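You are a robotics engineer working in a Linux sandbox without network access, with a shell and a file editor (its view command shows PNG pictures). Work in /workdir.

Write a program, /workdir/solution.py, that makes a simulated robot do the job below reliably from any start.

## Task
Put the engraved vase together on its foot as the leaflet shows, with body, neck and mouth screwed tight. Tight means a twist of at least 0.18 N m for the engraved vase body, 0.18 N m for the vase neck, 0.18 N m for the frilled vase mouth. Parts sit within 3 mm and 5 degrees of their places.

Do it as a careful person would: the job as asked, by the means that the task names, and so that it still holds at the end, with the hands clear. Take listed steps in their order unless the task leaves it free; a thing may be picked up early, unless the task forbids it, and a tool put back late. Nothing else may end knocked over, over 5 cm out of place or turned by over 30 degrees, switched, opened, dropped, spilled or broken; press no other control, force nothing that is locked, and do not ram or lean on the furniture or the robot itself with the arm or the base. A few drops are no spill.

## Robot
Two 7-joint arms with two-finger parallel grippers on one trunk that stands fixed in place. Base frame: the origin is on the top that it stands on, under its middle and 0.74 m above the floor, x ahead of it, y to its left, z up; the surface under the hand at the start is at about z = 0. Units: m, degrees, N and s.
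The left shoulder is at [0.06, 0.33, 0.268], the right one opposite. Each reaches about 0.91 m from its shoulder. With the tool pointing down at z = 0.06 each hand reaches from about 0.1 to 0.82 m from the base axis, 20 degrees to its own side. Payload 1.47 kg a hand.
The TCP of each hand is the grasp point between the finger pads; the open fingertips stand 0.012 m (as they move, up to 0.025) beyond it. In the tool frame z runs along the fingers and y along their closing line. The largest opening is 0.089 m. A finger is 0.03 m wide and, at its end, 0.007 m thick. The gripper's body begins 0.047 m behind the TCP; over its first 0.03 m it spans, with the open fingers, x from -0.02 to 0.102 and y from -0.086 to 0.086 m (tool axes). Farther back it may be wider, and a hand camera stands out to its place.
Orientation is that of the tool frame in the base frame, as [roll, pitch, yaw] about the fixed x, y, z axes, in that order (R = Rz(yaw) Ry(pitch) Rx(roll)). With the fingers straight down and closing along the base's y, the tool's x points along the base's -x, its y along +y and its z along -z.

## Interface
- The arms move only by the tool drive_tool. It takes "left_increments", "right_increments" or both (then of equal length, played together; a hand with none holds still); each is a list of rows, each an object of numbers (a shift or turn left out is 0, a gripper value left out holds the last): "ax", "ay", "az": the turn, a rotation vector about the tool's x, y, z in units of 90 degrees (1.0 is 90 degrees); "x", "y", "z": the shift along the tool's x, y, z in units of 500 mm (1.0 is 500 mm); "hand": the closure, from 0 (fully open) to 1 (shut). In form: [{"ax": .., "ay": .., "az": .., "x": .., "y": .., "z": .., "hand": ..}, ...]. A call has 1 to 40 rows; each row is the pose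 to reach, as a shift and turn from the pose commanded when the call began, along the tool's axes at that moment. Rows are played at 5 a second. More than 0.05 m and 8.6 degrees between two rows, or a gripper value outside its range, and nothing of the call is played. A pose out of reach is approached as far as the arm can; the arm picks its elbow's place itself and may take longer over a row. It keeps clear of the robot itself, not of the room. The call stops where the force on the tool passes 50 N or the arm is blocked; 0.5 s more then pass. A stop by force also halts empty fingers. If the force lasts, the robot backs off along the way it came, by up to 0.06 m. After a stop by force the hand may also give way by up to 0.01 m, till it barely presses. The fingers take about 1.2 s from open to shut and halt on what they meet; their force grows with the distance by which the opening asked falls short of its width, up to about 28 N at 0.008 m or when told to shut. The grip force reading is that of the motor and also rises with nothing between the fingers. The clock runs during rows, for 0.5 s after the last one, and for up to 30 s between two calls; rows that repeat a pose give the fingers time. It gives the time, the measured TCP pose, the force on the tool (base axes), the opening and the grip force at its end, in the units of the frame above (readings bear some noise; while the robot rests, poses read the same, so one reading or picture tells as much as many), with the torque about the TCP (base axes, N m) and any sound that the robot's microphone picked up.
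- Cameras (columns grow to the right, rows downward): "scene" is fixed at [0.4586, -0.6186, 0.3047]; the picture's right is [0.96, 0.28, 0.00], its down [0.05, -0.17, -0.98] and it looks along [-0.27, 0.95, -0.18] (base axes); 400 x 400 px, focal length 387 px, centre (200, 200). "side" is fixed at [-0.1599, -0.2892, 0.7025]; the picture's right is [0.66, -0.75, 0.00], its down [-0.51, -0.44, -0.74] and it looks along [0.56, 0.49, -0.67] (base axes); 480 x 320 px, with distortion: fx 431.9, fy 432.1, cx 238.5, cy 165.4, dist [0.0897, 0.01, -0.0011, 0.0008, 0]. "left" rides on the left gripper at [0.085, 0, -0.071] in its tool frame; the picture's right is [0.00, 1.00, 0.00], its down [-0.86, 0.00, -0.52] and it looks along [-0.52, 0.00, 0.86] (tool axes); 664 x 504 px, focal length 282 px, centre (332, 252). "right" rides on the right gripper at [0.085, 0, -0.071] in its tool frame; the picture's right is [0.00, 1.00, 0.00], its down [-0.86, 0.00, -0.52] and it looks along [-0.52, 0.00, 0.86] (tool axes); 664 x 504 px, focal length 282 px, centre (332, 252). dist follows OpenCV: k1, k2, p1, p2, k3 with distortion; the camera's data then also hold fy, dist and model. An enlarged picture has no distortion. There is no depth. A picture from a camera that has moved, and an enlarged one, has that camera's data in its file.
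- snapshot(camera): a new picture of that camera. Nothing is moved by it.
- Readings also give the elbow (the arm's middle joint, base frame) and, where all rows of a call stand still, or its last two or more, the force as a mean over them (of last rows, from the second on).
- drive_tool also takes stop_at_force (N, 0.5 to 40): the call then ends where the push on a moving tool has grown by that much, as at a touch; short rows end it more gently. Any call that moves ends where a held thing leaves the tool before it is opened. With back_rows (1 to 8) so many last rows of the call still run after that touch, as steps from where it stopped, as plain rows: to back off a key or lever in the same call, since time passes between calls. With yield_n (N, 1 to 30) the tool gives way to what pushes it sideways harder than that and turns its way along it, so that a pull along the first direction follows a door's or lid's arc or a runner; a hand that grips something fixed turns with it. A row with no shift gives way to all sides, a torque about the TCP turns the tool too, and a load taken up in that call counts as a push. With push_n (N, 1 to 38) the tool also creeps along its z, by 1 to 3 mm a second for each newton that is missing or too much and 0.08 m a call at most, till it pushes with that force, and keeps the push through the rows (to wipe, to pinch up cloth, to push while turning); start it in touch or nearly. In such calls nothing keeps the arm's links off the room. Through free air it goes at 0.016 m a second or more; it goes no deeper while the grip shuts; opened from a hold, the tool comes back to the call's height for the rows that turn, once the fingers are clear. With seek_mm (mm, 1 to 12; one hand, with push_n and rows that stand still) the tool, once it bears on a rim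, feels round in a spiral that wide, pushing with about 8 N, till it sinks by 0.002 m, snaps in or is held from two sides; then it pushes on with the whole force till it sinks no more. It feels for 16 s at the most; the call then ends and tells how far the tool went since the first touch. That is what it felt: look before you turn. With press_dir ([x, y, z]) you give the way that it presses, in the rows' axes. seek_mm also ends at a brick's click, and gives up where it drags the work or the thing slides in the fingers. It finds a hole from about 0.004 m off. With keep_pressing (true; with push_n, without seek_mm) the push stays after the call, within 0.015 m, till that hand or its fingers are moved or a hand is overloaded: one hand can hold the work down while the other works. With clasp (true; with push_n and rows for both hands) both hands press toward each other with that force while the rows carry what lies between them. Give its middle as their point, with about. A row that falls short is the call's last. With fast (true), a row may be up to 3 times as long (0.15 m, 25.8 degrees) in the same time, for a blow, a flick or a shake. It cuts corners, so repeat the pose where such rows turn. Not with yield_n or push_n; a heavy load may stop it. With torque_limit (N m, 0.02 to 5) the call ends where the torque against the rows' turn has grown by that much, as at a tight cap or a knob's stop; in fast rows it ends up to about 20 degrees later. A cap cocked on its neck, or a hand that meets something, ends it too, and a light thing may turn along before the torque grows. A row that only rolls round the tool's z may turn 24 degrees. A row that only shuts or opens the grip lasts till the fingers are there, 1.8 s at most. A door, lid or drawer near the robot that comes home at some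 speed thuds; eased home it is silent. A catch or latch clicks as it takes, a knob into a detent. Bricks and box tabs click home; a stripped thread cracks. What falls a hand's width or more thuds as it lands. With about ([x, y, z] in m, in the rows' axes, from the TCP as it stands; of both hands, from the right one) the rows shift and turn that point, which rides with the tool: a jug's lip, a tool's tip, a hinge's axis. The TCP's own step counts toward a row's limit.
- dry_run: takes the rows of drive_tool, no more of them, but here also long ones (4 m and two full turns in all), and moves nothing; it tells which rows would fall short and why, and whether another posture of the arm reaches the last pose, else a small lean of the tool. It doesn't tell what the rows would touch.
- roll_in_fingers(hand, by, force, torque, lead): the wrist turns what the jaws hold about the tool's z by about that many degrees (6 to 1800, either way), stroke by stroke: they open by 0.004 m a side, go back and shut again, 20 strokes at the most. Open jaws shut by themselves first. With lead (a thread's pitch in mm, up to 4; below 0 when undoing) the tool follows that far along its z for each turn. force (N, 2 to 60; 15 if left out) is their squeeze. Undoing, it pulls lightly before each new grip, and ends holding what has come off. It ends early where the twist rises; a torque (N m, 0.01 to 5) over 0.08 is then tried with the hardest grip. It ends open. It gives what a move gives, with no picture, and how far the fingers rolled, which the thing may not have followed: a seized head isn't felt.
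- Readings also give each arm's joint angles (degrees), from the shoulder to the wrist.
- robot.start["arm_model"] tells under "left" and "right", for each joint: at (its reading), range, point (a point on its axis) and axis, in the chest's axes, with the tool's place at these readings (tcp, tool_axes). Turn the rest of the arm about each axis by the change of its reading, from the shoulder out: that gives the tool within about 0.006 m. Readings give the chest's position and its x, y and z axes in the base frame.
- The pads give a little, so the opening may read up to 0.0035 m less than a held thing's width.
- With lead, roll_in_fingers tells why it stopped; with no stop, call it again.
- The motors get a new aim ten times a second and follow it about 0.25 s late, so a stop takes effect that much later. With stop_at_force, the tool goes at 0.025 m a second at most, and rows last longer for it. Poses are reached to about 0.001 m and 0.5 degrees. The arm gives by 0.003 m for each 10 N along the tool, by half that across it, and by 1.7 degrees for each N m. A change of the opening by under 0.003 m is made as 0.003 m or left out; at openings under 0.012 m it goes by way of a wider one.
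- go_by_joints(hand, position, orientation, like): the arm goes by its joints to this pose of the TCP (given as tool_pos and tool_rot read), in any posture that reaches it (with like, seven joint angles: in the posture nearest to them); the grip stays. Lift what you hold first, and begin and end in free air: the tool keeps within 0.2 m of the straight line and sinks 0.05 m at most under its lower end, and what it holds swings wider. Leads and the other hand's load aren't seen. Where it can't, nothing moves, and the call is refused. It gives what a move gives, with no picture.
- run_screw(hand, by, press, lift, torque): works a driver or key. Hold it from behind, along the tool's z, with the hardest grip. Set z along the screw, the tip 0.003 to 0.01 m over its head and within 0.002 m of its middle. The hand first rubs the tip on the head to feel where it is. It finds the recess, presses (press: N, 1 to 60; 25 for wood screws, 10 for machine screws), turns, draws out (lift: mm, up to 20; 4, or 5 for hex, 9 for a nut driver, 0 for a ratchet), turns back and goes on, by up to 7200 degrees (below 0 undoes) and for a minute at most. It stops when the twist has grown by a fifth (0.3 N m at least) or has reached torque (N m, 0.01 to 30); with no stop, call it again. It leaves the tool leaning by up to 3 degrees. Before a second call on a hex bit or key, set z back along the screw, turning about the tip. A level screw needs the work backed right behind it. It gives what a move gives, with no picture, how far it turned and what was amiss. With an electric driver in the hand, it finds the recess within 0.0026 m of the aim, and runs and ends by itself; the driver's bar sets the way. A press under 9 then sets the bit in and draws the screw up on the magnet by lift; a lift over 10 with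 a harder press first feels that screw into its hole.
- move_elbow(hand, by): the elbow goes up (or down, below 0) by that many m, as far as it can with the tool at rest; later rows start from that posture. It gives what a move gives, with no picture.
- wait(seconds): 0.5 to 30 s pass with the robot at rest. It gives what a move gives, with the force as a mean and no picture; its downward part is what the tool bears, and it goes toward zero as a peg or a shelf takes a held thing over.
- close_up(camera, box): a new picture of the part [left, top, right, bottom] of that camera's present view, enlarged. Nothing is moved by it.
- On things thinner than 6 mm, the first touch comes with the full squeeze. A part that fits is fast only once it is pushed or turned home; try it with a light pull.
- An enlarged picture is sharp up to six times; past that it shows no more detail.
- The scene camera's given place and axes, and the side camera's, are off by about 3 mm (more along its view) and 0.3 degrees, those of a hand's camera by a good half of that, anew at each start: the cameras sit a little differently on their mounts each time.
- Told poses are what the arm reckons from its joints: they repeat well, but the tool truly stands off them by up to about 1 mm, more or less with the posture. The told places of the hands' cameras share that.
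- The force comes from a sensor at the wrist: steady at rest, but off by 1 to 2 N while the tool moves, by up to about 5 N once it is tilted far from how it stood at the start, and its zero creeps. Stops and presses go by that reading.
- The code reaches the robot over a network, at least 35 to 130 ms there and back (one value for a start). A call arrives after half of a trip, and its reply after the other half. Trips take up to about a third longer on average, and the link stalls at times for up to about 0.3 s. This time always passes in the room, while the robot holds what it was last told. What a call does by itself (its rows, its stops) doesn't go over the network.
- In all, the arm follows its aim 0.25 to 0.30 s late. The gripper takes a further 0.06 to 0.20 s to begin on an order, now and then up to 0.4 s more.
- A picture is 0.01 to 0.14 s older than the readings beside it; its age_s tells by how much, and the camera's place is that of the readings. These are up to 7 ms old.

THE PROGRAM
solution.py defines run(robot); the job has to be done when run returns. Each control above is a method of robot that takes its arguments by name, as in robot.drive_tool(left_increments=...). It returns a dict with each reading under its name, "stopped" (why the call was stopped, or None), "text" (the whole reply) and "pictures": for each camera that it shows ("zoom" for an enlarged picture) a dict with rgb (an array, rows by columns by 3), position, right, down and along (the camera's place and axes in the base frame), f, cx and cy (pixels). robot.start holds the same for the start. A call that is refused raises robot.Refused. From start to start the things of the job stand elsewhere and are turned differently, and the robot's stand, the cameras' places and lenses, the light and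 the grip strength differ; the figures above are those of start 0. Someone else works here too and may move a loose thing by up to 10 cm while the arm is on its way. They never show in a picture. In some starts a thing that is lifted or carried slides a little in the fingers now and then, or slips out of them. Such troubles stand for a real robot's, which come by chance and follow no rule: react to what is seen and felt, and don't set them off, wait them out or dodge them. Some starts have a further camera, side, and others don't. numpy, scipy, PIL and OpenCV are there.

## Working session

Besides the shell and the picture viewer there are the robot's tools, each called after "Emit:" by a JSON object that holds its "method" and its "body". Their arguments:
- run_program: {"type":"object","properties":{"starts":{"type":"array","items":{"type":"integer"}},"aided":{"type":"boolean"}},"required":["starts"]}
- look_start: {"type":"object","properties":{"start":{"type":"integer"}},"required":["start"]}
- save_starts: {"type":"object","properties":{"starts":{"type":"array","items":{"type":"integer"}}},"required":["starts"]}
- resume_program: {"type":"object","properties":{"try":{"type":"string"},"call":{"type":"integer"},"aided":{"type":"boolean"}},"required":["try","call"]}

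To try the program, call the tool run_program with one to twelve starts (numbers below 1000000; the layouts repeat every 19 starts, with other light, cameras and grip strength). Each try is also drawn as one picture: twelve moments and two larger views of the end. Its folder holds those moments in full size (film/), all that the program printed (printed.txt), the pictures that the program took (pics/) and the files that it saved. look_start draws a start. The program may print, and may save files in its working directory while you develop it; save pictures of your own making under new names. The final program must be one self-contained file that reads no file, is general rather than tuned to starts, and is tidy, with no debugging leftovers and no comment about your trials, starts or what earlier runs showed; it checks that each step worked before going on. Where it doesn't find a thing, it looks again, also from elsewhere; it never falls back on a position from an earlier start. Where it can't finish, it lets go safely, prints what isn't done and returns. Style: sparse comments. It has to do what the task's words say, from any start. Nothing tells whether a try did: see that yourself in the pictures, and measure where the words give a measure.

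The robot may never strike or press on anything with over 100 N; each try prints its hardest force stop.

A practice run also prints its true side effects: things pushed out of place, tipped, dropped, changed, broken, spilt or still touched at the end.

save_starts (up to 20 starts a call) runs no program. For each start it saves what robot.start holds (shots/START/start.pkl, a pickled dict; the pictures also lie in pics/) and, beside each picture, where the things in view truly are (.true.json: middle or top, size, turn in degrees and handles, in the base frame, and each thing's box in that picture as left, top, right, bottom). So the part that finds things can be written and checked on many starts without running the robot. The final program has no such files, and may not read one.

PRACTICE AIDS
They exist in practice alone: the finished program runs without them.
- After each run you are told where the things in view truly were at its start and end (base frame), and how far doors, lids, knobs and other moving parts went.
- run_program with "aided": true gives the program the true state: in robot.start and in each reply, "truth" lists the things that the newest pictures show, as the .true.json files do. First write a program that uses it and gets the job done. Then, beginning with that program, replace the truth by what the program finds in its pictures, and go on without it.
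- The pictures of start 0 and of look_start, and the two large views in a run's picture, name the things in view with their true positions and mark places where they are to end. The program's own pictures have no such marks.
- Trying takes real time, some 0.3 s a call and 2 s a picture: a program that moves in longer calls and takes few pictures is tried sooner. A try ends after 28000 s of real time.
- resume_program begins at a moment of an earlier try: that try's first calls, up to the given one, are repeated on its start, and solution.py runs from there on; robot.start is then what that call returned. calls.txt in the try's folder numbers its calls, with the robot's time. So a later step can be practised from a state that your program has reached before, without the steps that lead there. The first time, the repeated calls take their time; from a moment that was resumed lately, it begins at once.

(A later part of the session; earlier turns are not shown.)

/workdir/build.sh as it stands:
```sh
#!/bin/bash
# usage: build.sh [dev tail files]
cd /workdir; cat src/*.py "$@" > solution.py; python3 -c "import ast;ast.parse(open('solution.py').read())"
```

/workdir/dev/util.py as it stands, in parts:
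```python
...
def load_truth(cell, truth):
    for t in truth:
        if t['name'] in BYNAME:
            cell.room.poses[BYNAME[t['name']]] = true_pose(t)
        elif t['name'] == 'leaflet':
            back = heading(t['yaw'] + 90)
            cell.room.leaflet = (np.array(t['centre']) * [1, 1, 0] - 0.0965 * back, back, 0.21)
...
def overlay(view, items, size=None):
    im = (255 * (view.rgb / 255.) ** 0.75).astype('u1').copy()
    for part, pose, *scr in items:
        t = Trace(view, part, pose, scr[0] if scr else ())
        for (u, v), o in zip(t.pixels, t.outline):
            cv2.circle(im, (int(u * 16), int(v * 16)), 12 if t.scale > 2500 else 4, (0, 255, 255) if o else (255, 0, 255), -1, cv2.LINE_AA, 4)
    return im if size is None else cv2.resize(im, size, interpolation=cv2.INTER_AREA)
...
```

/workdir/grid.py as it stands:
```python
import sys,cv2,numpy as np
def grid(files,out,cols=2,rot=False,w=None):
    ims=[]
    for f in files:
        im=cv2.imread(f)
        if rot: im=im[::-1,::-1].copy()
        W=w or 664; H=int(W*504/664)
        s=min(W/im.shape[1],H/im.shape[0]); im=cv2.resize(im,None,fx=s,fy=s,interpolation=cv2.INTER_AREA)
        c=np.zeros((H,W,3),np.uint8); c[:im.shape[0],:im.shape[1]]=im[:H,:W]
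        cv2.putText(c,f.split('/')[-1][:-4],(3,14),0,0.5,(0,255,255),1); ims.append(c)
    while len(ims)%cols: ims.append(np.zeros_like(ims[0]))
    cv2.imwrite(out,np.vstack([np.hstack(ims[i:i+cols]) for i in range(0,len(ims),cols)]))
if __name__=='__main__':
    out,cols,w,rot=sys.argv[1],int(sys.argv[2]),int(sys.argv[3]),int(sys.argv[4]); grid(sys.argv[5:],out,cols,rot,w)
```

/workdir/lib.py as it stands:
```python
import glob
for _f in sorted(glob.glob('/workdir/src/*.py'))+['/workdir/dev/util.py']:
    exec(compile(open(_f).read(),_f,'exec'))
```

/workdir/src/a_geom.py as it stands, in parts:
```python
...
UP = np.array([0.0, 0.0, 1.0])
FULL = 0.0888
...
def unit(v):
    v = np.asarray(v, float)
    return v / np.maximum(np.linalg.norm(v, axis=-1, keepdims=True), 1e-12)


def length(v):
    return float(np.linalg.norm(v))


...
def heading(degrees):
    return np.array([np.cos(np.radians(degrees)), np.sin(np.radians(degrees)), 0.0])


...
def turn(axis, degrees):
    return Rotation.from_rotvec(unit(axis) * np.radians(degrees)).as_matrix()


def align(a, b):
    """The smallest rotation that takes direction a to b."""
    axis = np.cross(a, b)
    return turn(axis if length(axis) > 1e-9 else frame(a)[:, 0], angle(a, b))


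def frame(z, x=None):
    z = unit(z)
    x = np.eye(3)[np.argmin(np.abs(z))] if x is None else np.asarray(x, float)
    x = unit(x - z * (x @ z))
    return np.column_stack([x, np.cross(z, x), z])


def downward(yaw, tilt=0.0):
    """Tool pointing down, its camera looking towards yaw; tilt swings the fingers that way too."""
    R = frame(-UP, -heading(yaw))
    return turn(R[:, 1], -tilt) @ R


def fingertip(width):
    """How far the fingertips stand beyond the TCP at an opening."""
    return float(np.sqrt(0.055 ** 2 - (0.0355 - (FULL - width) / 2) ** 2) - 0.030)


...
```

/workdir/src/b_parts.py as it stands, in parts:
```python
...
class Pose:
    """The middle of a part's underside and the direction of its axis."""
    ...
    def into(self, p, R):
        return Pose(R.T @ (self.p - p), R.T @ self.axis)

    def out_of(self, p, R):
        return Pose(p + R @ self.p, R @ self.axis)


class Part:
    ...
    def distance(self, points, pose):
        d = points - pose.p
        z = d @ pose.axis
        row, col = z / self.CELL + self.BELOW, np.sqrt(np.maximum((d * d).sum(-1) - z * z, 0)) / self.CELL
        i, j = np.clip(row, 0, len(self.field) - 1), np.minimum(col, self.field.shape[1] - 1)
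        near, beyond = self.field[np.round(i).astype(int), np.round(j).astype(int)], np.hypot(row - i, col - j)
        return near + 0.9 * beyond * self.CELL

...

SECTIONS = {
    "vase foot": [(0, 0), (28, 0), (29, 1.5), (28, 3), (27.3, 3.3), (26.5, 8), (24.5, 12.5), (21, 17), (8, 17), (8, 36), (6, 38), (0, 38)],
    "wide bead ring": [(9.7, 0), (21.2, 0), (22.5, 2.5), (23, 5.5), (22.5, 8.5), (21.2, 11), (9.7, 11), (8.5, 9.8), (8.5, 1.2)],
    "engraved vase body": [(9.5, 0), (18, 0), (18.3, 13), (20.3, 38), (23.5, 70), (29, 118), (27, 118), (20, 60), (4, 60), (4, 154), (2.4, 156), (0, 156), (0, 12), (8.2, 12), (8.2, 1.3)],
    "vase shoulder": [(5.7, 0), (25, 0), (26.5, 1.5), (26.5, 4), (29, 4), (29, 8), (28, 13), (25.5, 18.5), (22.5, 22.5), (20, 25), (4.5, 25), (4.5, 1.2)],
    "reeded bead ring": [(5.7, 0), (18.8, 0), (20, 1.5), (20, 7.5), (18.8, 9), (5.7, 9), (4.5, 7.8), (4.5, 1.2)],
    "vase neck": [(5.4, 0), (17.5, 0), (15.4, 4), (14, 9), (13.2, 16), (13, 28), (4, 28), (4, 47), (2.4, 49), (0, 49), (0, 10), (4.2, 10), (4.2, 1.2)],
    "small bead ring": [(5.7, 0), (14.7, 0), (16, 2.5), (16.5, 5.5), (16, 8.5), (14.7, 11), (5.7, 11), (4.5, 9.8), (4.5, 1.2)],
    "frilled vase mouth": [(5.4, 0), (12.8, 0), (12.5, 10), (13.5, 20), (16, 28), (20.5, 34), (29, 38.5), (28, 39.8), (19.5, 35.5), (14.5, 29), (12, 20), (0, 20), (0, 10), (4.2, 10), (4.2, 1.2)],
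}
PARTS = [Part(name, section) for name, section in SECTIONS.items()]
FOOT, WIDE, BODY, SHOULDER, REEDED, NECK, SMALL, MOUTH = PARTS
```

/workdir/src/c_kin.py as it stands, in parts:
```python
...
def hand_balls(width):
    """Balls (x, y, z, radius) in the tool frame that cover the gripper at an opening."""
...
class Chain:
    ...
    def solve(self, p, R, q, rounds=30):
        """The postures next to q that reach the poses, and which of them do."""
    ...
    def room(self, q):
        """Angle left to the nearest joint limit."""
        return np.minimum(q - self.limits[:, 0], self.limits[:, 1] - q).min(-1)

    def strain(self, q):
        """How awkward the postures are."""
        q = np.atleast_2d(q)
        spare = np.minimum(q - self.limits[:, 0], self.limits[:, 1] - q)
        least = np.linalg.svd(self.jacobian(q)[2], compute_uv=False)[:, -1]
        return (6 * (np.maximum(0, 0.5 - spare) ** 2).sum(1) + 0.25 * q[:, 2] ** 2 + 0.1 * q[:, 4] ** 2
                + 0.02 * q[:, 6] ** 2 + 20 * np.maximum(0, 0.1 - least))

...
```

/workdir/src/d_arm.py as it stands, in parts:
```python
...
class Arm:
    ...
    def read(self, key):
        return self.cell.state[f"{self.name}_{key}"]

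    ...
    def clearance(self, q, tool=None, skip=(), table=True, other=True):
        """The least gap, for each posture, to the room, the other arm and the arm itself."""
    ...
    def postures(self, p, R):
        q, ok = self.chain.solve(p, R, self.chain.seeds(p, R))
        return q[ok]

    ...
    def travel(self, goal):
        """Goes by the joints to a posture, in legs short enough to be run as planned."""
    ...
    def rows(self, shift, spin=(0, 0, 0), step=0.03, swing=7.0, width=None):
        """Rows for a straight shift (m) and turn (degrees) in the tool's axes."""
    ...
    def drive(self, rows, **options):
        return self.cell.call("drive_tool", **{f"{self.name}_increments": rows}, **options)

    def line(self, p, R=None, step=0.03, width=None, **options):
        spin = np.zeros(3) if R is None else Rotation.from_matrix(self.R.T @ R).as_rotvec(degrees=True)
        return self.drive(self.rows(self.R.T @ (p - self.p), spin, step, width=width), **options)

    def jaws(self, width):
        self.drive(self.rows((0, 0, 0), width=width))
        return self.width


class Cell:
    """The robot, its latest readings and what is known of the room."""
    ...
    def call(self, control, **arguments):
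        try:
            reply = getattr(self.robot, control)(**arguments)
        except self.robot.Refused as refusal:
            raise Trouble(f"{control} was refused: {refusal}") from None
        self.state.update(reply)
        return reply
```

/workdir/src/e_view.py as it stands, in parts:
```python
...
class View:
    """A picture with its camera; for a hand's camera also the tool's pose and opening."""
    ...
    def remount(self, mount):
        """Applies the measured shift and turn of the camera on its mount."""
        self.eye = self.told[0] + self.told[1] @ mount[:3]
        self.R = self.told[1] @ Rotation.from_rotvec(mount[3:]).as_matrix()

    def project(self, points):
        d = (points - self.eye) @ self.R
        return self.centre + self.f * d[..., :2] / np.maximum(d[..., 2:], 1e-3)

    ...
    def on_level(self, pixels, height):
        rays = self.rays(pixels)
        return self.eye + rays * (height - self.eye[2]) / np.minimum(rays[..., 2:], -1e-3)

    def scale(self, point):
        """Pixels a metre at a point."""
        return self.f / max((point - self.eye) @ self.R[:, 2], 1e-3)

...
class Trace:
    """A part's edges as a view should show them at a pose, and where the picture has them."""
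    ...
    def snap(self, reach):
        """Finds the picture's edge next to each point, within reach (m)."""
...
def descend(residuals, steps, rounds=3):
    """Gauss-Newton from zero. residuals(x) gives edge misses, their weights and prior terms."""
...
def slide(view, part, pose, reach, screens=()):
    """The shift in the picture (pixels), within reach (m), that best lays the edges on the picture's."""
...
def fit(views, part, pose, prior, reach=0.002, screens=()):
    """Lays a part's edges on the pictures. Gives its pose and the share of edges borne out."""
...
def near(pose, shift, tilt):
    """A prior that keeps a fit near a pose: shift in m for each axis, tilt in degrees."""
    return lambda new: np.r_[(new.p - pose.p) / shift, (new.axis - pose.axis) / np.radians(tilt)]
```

View /workdir/v/a.png

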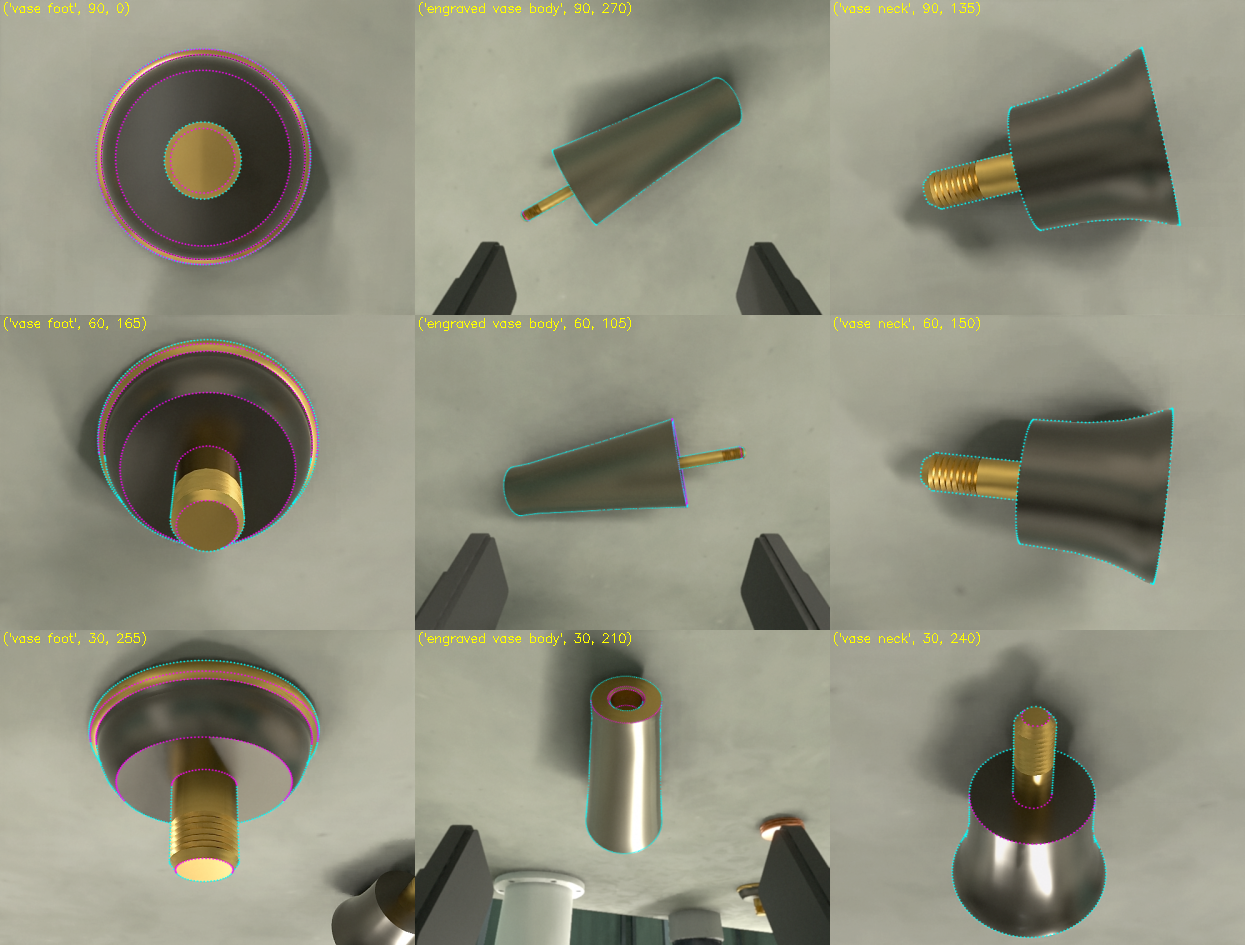

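```bash
cd /workdir
python3 - <<'E'
s=open('src/b_parts.py').read()
a=s.index('SECTIONS = {'); b=s.index('PARTS = [')
s=s[:a]+'''SECTIONS = {
    "vase foot": [
        (0, 0), (27.5, 0), (28.7, 0.7), (29.1, 2.2), (28.7, 3.7), (27.1, 4.5), (26.35, 8.1), (24.55, 12.2),
        (21.35, 16.1), (7.95, 16.1), (7.95, 36), (6.5, 38), (0, 38)],
    "wide bead ring": [
        (9.55, 0), (20.85, 0), (22.5, 2.4), (23, 5.5), (22.5, 8.6), (20.85, 11), (9.55, 11), (8.55, 10), (8.55, 1)],
    "engraved vase body": [
        (9.35, 0), (17.9, 0), (18.1, 13), (20.5, 38), (23.45, 70), (28.7, 116.9), (26.7, 116.9), (20, 60),
        (3.95, 60), (3.95, 154), (2.5, 156), (0, 156), (0, 12), (8.35, 12), (8.35, 1.1)],
    "vase shoulder": [
        (5.6, 0), (23.6, 0), (25.6, 2.8), (25.6, 5.5), (28.9, 5.5), (29.1, 9.1), (28.5, 13.65), (26.25, 18.6),
        (23.6, 22.15), (20.9, 24.8), (4.55, 24.8), (4.55, 1.1)],
    "reeded bead ring": [
        (5.55, 0), (18.1, 0), (19.5, 0.85), (19.9, 1.65), (19.9, 7.85), (19.5, 8.65), (18.1, 9.5), (5.55, 9.5),
        (4.55, 8.5), (4.55, 1)],
    "vase neck": [
        (5.35, 0), (17.45, 0), (15.9, 4.2), (14.3, 9.15), (13.15, 16.2), (12.75, 27), (3.97, 27), (3.97, 47),
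        (2.5, 49), (0, 49), (0, 10), (4.3, 10), (4.3, 1.05)],
    "small bead ring": [
        (5.55, 0), (14.35, 0), (16.05, 2.6), (16.5, 5.5), (16.05, 8.4), (14.35, 11), (5.55, 11), (4.55, 10), (4.55, 1)],
    "frilled vase mouth": [
        (5.35, 0), (12.55, 0), (12.15, 9.6), (13.5, 19.9), (15.8, 26.7), (18.85, 31.75), (23.55, 36.1), (29.2, 39),
        (29.1, 40), (22.8, 37.4), (18.2, 32.9), (14.7, 27.7), (12.3, 18.9), (0, 18.9), (0, 12), (4.3, 12), (4.3, 1.05)],
}
'''+s[b:]
s+='''
# Height of each part's underside in the finished vase, and of the stud's tip that it goes onto.
SEAT = dict(zip(PARTS, np.cumsum([0, 16.1, 11, 111.4, 24.8, 9.5, 27, 11]) / 1000))
CARRIER = {WIDE: FOOT, BODY: FOOT, SHOULDER: BODY, REEDED: BODY, NECK: BODY, SMALL: NECK, MOUTH: NECK}
TIP = {part: SEAT[carrier] + carrier.height for part, carrier in CARRIER.items()}
PITCH = {BODY: 0.0015, NECK: 0.00125, MOUTH: 0.00125}
# Taken from above: the fingertips' height over the part's underside, and its width there.
TOP_GRIP = {FOOT: (0.020, 0.0159), WIDE: (0.002, 0.046), BODY: (0.097, 0.0574), SHOULDER: (0.0065, 0.0582),
            REEDED: (0.002, 0.0398), NECK: (0.014, 0.0267), SMALL: (0.0022, 0.033), MOUTH: (0.026, 0.0584)}
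'''
open('src/b_parts.py','w').write(s)
E
cat > src/f_eye.py <<'E'


class Eye:
    """A hand's camera."""

    def __init__(self, arm):
        self.arm = arm
        view = View(arm.cell.robot.start["pictures"][arm.name])
        self.f, self.centre, self.size = view.f, view.centre, view.size
        self.offset, self.axes = arm.R.T @ (view.eye - arm.p), arm.R.T @ view.R
        self.mount = np.zeros(6)
        self.calibrated = False

    def view(self, picture):
        view = View(picture, None, self.arm.width, self.mount)
        R = view.told[1] @ self.axes.T
        view.tool = view.told[0] - R @ self.offset, R
        return view

    def whole(self):
        return self.view(self.arm.cell.call("snapshot", camera=self.arm.name)["pictures"][self.arm.name])

    def close(self, points, margin):
        """An enlarged picture of the points and of margin (m) around them."""
        d = ((np.atleast_2d(points) - self.arm.p) @ self.arm.R - self.offset) @ self.axes - self.mount[:3]
        depth = np.maximum(d[:, 2:], 0.03)
        pixels, extra = self.centre + self.f * d[:, :2] / depth, self.f * margin / depth
        low, high = (pixels - extra).min(0), (pixels + extra).max(0)
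        half = self.size / 2 * np.clip(((high - low) / self.size).max(), 1 / 6, 0.98)
        middle = np.clip((low + high) / 2, half, self.size - half)
        box = [int(round(v)) for v in (*(middle - half), *(middle + half))]
        return self.view(self.arm.cell.call("close_up", camera=self.arm.name, box=box)["pictures"]["zoom"])

    def at(self, part, pose, margin=0.008):
        rim = frame(pose.axis)[:, :2] @ np.array([heading(a)[:2] for a in range(0, 360, 45)]).T
        return self.close(np.concatenate([pose.at(z) + r * rim.T for r, z in part.section]), margin)

    def calibrate(self, rounds, part, pose):
        """Finds the camera's true seat from rounds of pictures of a standing part; within a round only the wrist turned."""
        views = [view for group in rounds for view in group]
        owner = [i for i, group in enumerate(rounds) for _ in group]
        shifts = []
        for view in views:
            shift = slide(view, part, pose, 0.007)
            shifts.append(view.R[:, :2] @ shift / view.scale(pose.at(part.height / 2)))
        seen = [fit([view], part, Pose(pose.p + shift), near(Pose(pose.p + shift), 0.003, 0.2))
                for view, shift in zip(views, shifts)]
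        if min(score for _, score in seen) < 0.35:
            return False
        traces = [Trace(view, part, found).snap(0.0005) for view, (found, _) in zip(views, seen)]
        weights = np.concatenate([trace.weights for trace in traces])

        def residuals(x):
            places = pose.p * [1, 1, 0] + x[6:].reshape(-1, 3)
            for view in views:
                view.remount(x[:6])
            misses = [trace.misses(Pose(places[i])) for trace, i in zip(traces, owner)]
            prior = np.r_[x[:3] / 0.002, x[3:6] / 0.003, places[:, 2] / 0.0005, np.diff(places, axis=0).ravel() / 0.0003]
            return np.concatenate(misses), weights, prior

        x = descend(residuals, np.r_[[1e-4] * 3, [5e-4] * 3, [1e-4] * 3 * len(rounds)], 8)
        misses = residuals(x)[0]
        self.calibrated = bool(np.median(np.abs(misses[weights > 0.5])) < 2 and length(x[:3]) < 0.008)
        print("calib", self.arm.name, x[:3] * 1000, np.degrees(x[3:6]), x[6:] * 1000, np.median(np.abs(misses[weights > 0.5])), [round(s, 2) for _, s in seen])
        if self.calibrated:
            self.mount = x[:6]
        return self.calibrated
E
cat > dev/e3.py <<'E'
def best(arm, options, gap=0.004, **kw):
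    found = None
    for p, R, extra in options:
        q = arm.postures(p, R)
        if not len(q): continue
        cost = arm.chain.strain(q) + extra + 100 * (arm.clearance(q, **kw) < gap)
        if found is None or cost.min() < found[0]: found = (cost.min(), q[cost.argmin()], p, R)
    assert found[0] < 50, found
    return found[1:]
def show(arm, tag):
    s = arm.cell.state
    print(f"{tag}: t={s['time']} p={arm.p} rot={arm.read('tool_rot')} j7={arm.read('joint angles')[6]} F={arm.read('force')} T={arm.read('wrist_torque')} w={arm.width} g={arm.read('gripper_force')} stop={s['stopped']}")
    extra = [l for l in s['text'].split('\n') if not l.startswith(('left_', 'right_', 'chest', 'time', 'left joints', 'right joints'))]
    if extra: print('   ', extra)
def roll(arm, deg, **kw):
    return arm.drive(arm.rows((0, 0, 0), (0, 0, deg), swing=20), **kw)
def locate(eye, part, pose, prior=None):
    arm = eye.arm; views = []
    scr = [(o, q) for o, q in arm.cell.room.poses.items() if o is not part and length(q.p[:2] - pose.p[:2]) < 0.01]
    if arm.held: scr.append((arm.held, arm.in_hand.out_of(arm.p, arm.R)))
    views.append(eye.at(part, pose))
    v = views[0]; s = slide(v, part, pose, 0.005, scr); c = pose.at(part.height / 2)
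    pose = Pose(pose.p + (v.on_level(v.project(c) + s, c[2]) - c), pose.axis)
    new, sc = fit(views, part, pose, near(pose, np.array([0.005, 0.005, 0.0007]), 0.2 if pose.axis[2] > 0.9 else 2), screens=scr)
    print('locate', part.name, new.p, new.axis, round(sc, 2)); return new
def in_hand(eye):
    arm = eye.arm; part = arm.held
    v = eye.at(part, arm.in_hand.out_of(arm.p, arm.R)); pose = arm.in_hand.out_of(*v.tool)
    new, sc = fit([v], part, pose, near(pose, 0.003, 3), 0.003)
    h = new.into(*v.tool); print('in hand', part.name, h.p * 1000, h.axis, round(sc, 2), 'was', arm.in_hand.p * 1000, arm.in_hand.axis)
    cv2.imwrite(f"hand_{int(arm.cell.state['time'])}.png", overlay(v, [(part, new)])[:, :, ::-1])
    return h
def top_pick(eye, part):
    arm = eye.arm; room = arm.cell.room; pose = room.poses[part]
    tipz, w = TOP_GRIP[part]; z = tipz + fingertip(w); opening = min(FULL, w + 0.025)
    q, p, R = best(arm, [(pose.at(z + 0.05), downward(y), 0) for y in range(0, 360, 30)])
    arm.travel(q); arm.jaws(opening)
    pose = room.poses[part] = locate(eye, part, pose); pose.p[2] = 0
    arm.line(pose.at(z + 0.01), R); arm.line(pose.at(z), R, step=0.003, stop_at_force=5); show(arm, 'down')
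    arm.jaws(0); show(arm, 'shut')
    arm.held, arm.in_hand = part, room.poses.pop(part).into(arm.p, arm.R)
    in_hand(eye)
    arm.line(arm.p + 0.05 * UP); show(arm, 'up'); arm.cell.call('wait', seconds=1); show(arm, 'up')
def over(eye, part):
    arm = eye.arm; room = arm.cell.room; foot = room.poses[FOOT]
    q, p, R = best(arm, [(foot.at(TIP[part] + 0.055 + arm.in_hand.p[2]), downward(y), 0) for y in range(0, 360, 30)])
    arm.travel(q)
    arm.in_hand = in_hand(eye)
    c = CARRIER[part]
    for k in range(3):
        top = locate(eye, c, room.poses[c])
        if k < 2: roll(arm, (90, -90)[k])
    for o in room.poses:
        if length(room.poses[o].p[:2] - top.p[:2]) < 0.01: room.poses[o].p[:2] = top.p[:2]
    R = align(arm.R @ arm.in_hand.axis, UP) @ arm.R
    p = np.r_[top.p[:2], TIP[part] + 0.003] - R @ arm.in_hand.p
    arm.line(p, R); show(arm, 'near'); arm.line(p, R); show(arm, 'near'); print(p)
    return p
def run(robot):
    cell = Cell(robot); load_truth(cell, robot.start['truth']); room = cell.room
    for p in room.poses.values():
        if p.axis[2] > 0.9: p.p[2] = 0
    b = room.poses[BODY]; c = b.at(0.078); a = b.axis * [-1, -1, 1]; room.poses[BODY] = Pose(c - 0.078 * a, a)
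    arm, Rr = cell.arms['left'], cell.arms['right']; eye = Eye(arm)
    park = np.radians([-50, -25, 0, 135, 0, 45, 0]); Rr.travel(park)
    pose = room.poses[REEDED]
    q, p, R = best(arm, [(pose.at(0.16), downward(y), 0) for y in range(0, 360, 30)])
    arm.travel(q); rounds = []
    for z, turns in ((0.16, (-110, 110, 110)), (0.06, (0, -110, -110))):
        arm.line(pose.at(z)); rounds.append([])
        for t in turns:
            if t: roll(arm, t)
            rounds[-1].append(eye.at(REEDED, pose)); show(arm, 'cal')
    eye.calibrate(rounds, REEDED, pose)
    top_pick(eye, WIDE)
    p = over(eye, WIDE)
    arm.line(p - (TIP[WIDE] + 0.005 - SEAT[WIDE]) * UP, step=0.001, stop_at_force=4); show(arm, 'seated')
    arm.jaws(0.06); room.poses[WIDE] = Pose(room.poses[FOOT].at(SEAT[WIDE])); arm.held = None
    arm.line(arm.p + 0.06 * UP)
    # body
    pose = room.poses[BODY]
    q, p, R = best(arm, [(pose.at(0.07) + 0.13 * UP, downward(y), 0) for y in range(0, 360, 30)]); arm.travel(q)
    pose = room.poses[BODY] = locate(eye, BODY, pose)
    opts = []
    for sgn in (1, -1):
        for alpha in (55, 62, 70, 78):
            side = unit(np.cross(UP, pose.axis)); top = np.cross(pose.axis, side)
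            z = -(np.cos(np.radians(alpha)) * pose.axis + np.sin(np.radians(alpha)) * top)
            R = frame(z, sgn * pose.axis)
            for hg in (0.06, 0.07):
                p = pose.at(hg) - 0.010 * z
                balls = hand_balls(0.046); d = BODY.distance(p + balls[:, :3] @ R.T, pose) - balls[:, 3]
                print(sgn, alpha, hg, d[balls[:, 2] < -0.04].min())
                if d[balls[:, 2] < -0.04].min() > 0.003: opts.append((p, R, alpha / 30))
    q, p, R = best(arm, opts, tool=hand_balls(0.075), skip=[BODY]); print(p, R, np.degrees(q))
    q0 = arm.chain.solve(p - 0.07 * R[:, 2], R, q)[0][0]
    arm.jaws(0.075); arm.travel(q0); arm.line(p, R, stop_at_force=5); show(arm, 'at body'); arm.jaws(0); show(arm, 'shut')
    arm.held, arm.in_hand = BODY, room.poses.pop(BODY).into(arm.p, arm.R)
    arm.line(arm.p + 0.06 * UP); cell.call('wait', seconds=1); show(arm, 'up'); arm.in_hand = in_hand(eye)
    spot = np.array([0.27, 0.03, 0.03]); opts = []
    for y in range(0, 360, 20):
        R = turn(UP, y) @ align(arm.R @ arm.in_hand.axis, UP) @ arm.R
        opts.append((spot - R @ arm.in_hand.p, R, 0))
    q, p, R = best(arm, opts); print(np.degrees(q)); arm.travel(q); arm.in_hand = in_hand(eye)
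    R = align(arm.R @ arm.in_hand.axis, UP) @ arm.R; p = spot * [1, 1, 0] - R @ arm.in_hand.p
    arm.line(p + 0.004 * UP, R); show(arm, 'low'); arm.line(p - 0.003 * UP, step=0.001, stop_at_force=3); show(arm, 'set'); print(p)
    arm.jaws(0.075); room.poses[BODY] = Pose(spot * [1, 1, 0]); arm.held = None
    arm.line(arm.p - 0.07 * arm.R[:, 2])
    top_pick(eye, BODY)
    p = over(eye, BODY)
    roll(arm, 150 - arm.read('joint angles')[6]); show(arm, 'wound')
    cell.call('snapshot', camera='scene')
    arm.line(arm.p - 0.012 * UP, step=0.0007, stop_at_force=4); show(arm, 'on stud')
    for i in range(5):
        roll(arm, 60, push_n=5, torque_limit=0.3); show(arm, 'turn')
    cell.call('close_up', camera='scene', box=[150, 250, 280, 380])
E
./build.sh dev/util.py dev/e3.py
```

```text
(no output)
```

Emit:
{"method": "run_program", "body": {"starts": [1], "aided": true}}

```text
start 1: the program crashed; ended at 54 s after 42 calls; force stops 0; side effects: none; picture: runs/007_start1/film.png
truly, at the start (base frame, m): vase foot middle [0.387, 0.12, 0.019], turned 14.0 degrees; wide bead ring middle [0.37, -0.066, 0.006], turned -151.0 degrees; vase shoulder middle [0.478, -0.108, 0.013], turned -35.0 degrees; reeded bead ring middle [0.378, 0.271, 0.005], turned -56.0 degrees; small bead ring middle [0.346, -0.161, 0.006], turned 25.0 degrees; engraved vase body middle [0.233, 0.097, 0.025], turned 88.0 degrees; vase neck middle [0.201, -0.187, 0.013], turned 106.0 degrees; frilled vase mouth middle [0.475, 0.205, 0.02], turned -3.0 degrees; leaflet middle [0.668, 0.04, 0.133], turned -94.0 degrees
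truly, at the end (base frame, m): vase foot middle [0.387, 0.12, 0.019], turned 14.0 degrees; wide bead ring middle [0.387, 0.121, 0.022], turned -127.0 degrees; vase shoulder middle [0.478, -0.108, 0.013], turned -35.0 degrees; reeded bead ring middle [0.378, 0.271, 0.005], turned -56.0 degrees; small bead ring middle [0.346, -0.161, 0.006], turned 25.0 degrees; engraved vase body middle [0.233, 0.097, 0.025], turned 88.0 degrees; vase neck middle [0.201, -0.187, 0.013], turned 106.0 degrees; frilled vase mouth middle [0.475, 0.205, 0.02], turned -3.0 degrees; leaflet middle [0.668, 0.04, 0.133], turned -94.0 degrees
 -1.2] T=[-0.02, -0.04, 0.01] w=0.0456 g=26.9 stop=None
near: t=45.5 p=[0.3872 0.1187 0.0675] rot=[179.8, 0.4, -30.4] j7=2.0 F=[-0.2, 0.2, -1.1] T=[-0.03, -0.03, 0.0] w=0.0456 g=26.5 stop=None
[0.3873 0.1186 0.0673]
seated: t=48.0 p=[0.3876 0.1191 0.0614] rot=[179.8, 0.4, -30.4] j7=1.8 F=[-0.2, 0.2, -1.1] T=[-0.05, -0.03, 0.01] w=0.0456 g=26.3 stop=stopped in row 9 (left hand): the force on the tool changed by as much as was asked; the commanded pose now lies on the row's line, as far along as the tool got
    ["stopped in row 9 (left hand): the force on the tool changed by as much as was asked; the commanded pose now lies on the row's line, as far along as the tool got"]
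locate engraved vase body [0.2354 0.0186 0.0181] [0.0435 0.9967 0.0688] 0.06
1 55 0.06 0.008858548248418946
1 55 0.07 0.009749999999999998
1 62 0.06 0.016786413417862852
1 62 0.07 0.015687820276982994
1 70 0.06 0.022429242357131066
1 70 0.07 0.02128625580845962
1 78 0.06 0.026559546301289743
1 78 0.07 0.02546546483163949
-1 55 0.06 0.010640569868162194
-1 55 0.07 0.009749999999999998
-1 62 0.06 0.016786413417862852
-1 62 0.07 0.015687820276982994
-1 70 0.06 0.022429242357131066
-1 70 0.07 0.02128625580845962
-1 78 0.06 0.026559546301289743
-1 78 0.07 0.02546546483163949
[0.2383 0.0836 0.0308] [[ 0.0374  0.999  -0.0225]
 [ 0.8559 -0.0436 -0.5154]
 [-0.5159 -0.     -0.8567]] [  6.6942  -9.7099  45.3552 166.6715 101.2165  26.5083  44.1354]
Traceback (most recent call last):
  File "solution.py", line 884, in run
    arm.jaws(0.075); arm.travel(q0); arm.line(p, R, stop_at_force=5); show(arm, 'at body'); arm.jaws(0); show(arm, 'shut')
                     ~~~~~~~~~~^^^^
  File "solution.py", line 464, in travel
    self.cell.call("go_by_joints", hand=self.name, position=p.tolist(), like=np.degrees(q).tolist(),
    ~~~~~~~~~~~~~~^^^^^^^^^^^^^^^^^^^^^^^^^^^^^^^^^^^^^^^^^^^^^^^^^^^^^^^^^^^^^^^^^^^^^^^^^^^^^^^^^^
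  File "solution.py", line 503, in call
    raise Trouble(f"{control} was refused: {refusal}") from None
<run_path>.Trouble: go_by_joints was refused: it found no way there; nothing moved
```

```bash
cd /workdir; head -32 runs/007_start1/printed.txt | cut -c1-220; tail -5 runs/007_start1/calls.txt; python3 grid.py v/a.png 3 500 0 runs/007_start1/hand_*.png $(ls runs/007_start1/pics/*zoom.png | tail -4)
```

```text
cal: t=11.3 p=[0.3785 0.2706 0.16  ] rot=[180.0, 0.1, 110.2] j7=112.6 F=[0.1, 0.1, 0.6] T=[-0.01, 0.01, 0.0] w=0.0888 g=0.1 stop=None
    ['6.00 times; it has an f, cx and cy of its own']
cal: t=13.4 p=[0.3783 0.2704 0.1599] rot=[-179.9, -0.1, -0.1] j7=10.4 F=[0.0, 0.1, 0.0] T=[-0.02, 0.0, 0.0] w=0.0888 g=0.1 stop=None
    ['5.98 times; it has an f, cx and cy of its own']
cal: t=15.4 p=[0.3781 0.2708 0.1597] rot=[180.0, 0.0, -110.3] j7=-92.2 F=[-0.1, 0.1, 0.1] T=[-0.01, -0.01, 0.0] w=0.0888 g=0.0 stop=None
    ['5.98 times; it has an f, cx and cy of its own']
cal: t=17.2 p=[0.3782 0.2713 0.0602] rot=[179.9, 0.0, -110.0] j7=-95.0 F=[-0.2, 0.2, 0.0] T=[-0.02, -0.03, 0.0] w=0.0888 g=0.1 stop=None
    ['5.35 times; it has an f, cx and cy of its own']
cal: t=19.2 p=[0.3781 0.2713 0.06  ] rot=[179.9, 0.0, 0.1] j7=12.1 F=[-0.1, -0.1, 0.1] T=[0.01, -0.02, 0.0] w=0.0888 g=0.1 stop=None
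    ['5.14 times; it has an f, cx and cy of its own']
cal: t=21.3 p=[0.3781 0.2711 0.0599] rot=[179.8, 0.1, 110.2] j7=119.7 F=[-0.1, 0.1, -0.1] T=[-0.03, -0.02, 0.0] w=0.0888 g=0.0 stop=None
    ['5.35 times; it has an f, cx and cy of its own']
calib left [ 0.5677 -0.2003 -1.7408] [0.0331 0.2527 0.1458] [ 0.1664 -0.3483  0.0236 -0.0629 -0.465  -0.1105] 0.48194428836363906 [0.9, 0.89, 0.9, 0.77, 0.8, 0.8]
locate wide bead ring [ 0.37   -0.0671  0.    ] [-0.0005  0.001   1.    ] 0.76
down: t=32.0 p=[ 0.3702 -0.0661  0.0254] rot=[179.8, 0.1, -59.9] j7=-7.5 F=[-0.1, 0.0, 0.1] T=[-0.02, -0.01, 0.01] w=0.0708 g=0.0 stop=None
shut: t=34.2 p=[ 0.3703 -0.0661  0.0252] rot=[179.8, 0.1, -60.3] j7=-7.9 F=[-0.2, -0.1, 0.1] T=[-0.01, -0.05, 0.0] w=0.046 g=27.2 stop=None
in hand wide bead ring [ 0.3864 -0.8683 25.164 ] [-0.0097  0.0032 -0.9999] 0.81 was [ 0.8256  0.6462 25.201 ] [-0.0029  0.0034 -1.    ]
up: t=35.8 p=[ 0.3701 -0.0662  0.0752] rot=[179.9, -0.1, -60.3] j7=-7.9 F=[-0.3, 0.0, -1.1] T=[-0.01, -0.05, 0.0] w=0.046 g=27.5 stop=None
up: t=37.4 p=[ 0.3703 -0.0662  0.0751] rot=[179.9, -0.1, -60.3] j7=-7.9 F=[-0.2, 0.1, -1.1] T=[-0.03, -0.04, 0.01] w=0.046 g=27.4 stop=None
in hand wide bead ring [ 0.4169 -0.8339 26.2698] [-0.0077  0.0042 -1.    ] 0.84 was [ 0.8256  0.6462 25.201 ] [-0.0029  0.0034 -1.    ]
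locate vase foot [0.3881 0.119  0.0011] [-0.0038  0.0025  1.    ] 0.78
locate vase foot [0.3875 0.119  0.0009] [0.0009 0.003  1.    ] 0.74
locate vase foot [0.3878 0.1191 0.0008] [-0.0033  0.0023  1.    ] 0.77
near: t=44.6 p=[0.3874 0.1188 0.0669] rot=[179.8, 0.4, -29.8] j7=2.5 F=[-0.3, 0.1, -1.2] T=[-0.02, -0.04, 0.01] w=0.0456 g=26.9 stop=None
near: t=45.5 p=[0.3872 0.1187 0.0675] rot=[179.8, 0.4, -30.4] j7=2.0 F=[-0.2, 0.2, -1.1] T=[-0.03, -0.03, 0.0] w=0.0456 g=26.5 stop=None
[0.3873 0.1186 0.0673]
seated: t=48.0 p=[0.3876 0.1191 0.0614] rot=[179.8, 0.4, -30.4] j7=1.8 F=[-0.2, 0.2, -1.1] T=[-0.05, -0.03, 0.01] w=0.0456 g=26.3 stop=stopped in row 9 (left hand): the force on the tool changed by as much as was asked; 
    ["stopped in row 9 (left hand): the force on the tool changed by as much as was asked; the commanded pose now lies on the row's line, as far along as the tool got"]
locate engraved vase body [0.2354 0.0186 0.0181] [0.0435 0.9967 0.0688] 0.06
1 55 0.06 0.008858548248418946
1 55 0.07 0.009749999999999998
1 62 0.06 0.016786413417862852
37 49.3 s drive_tool
38 50.6 s drive_tool
39 52.2 s go_by_joints
40 52.3 s close_up
41 53.9 s drive_tool
```

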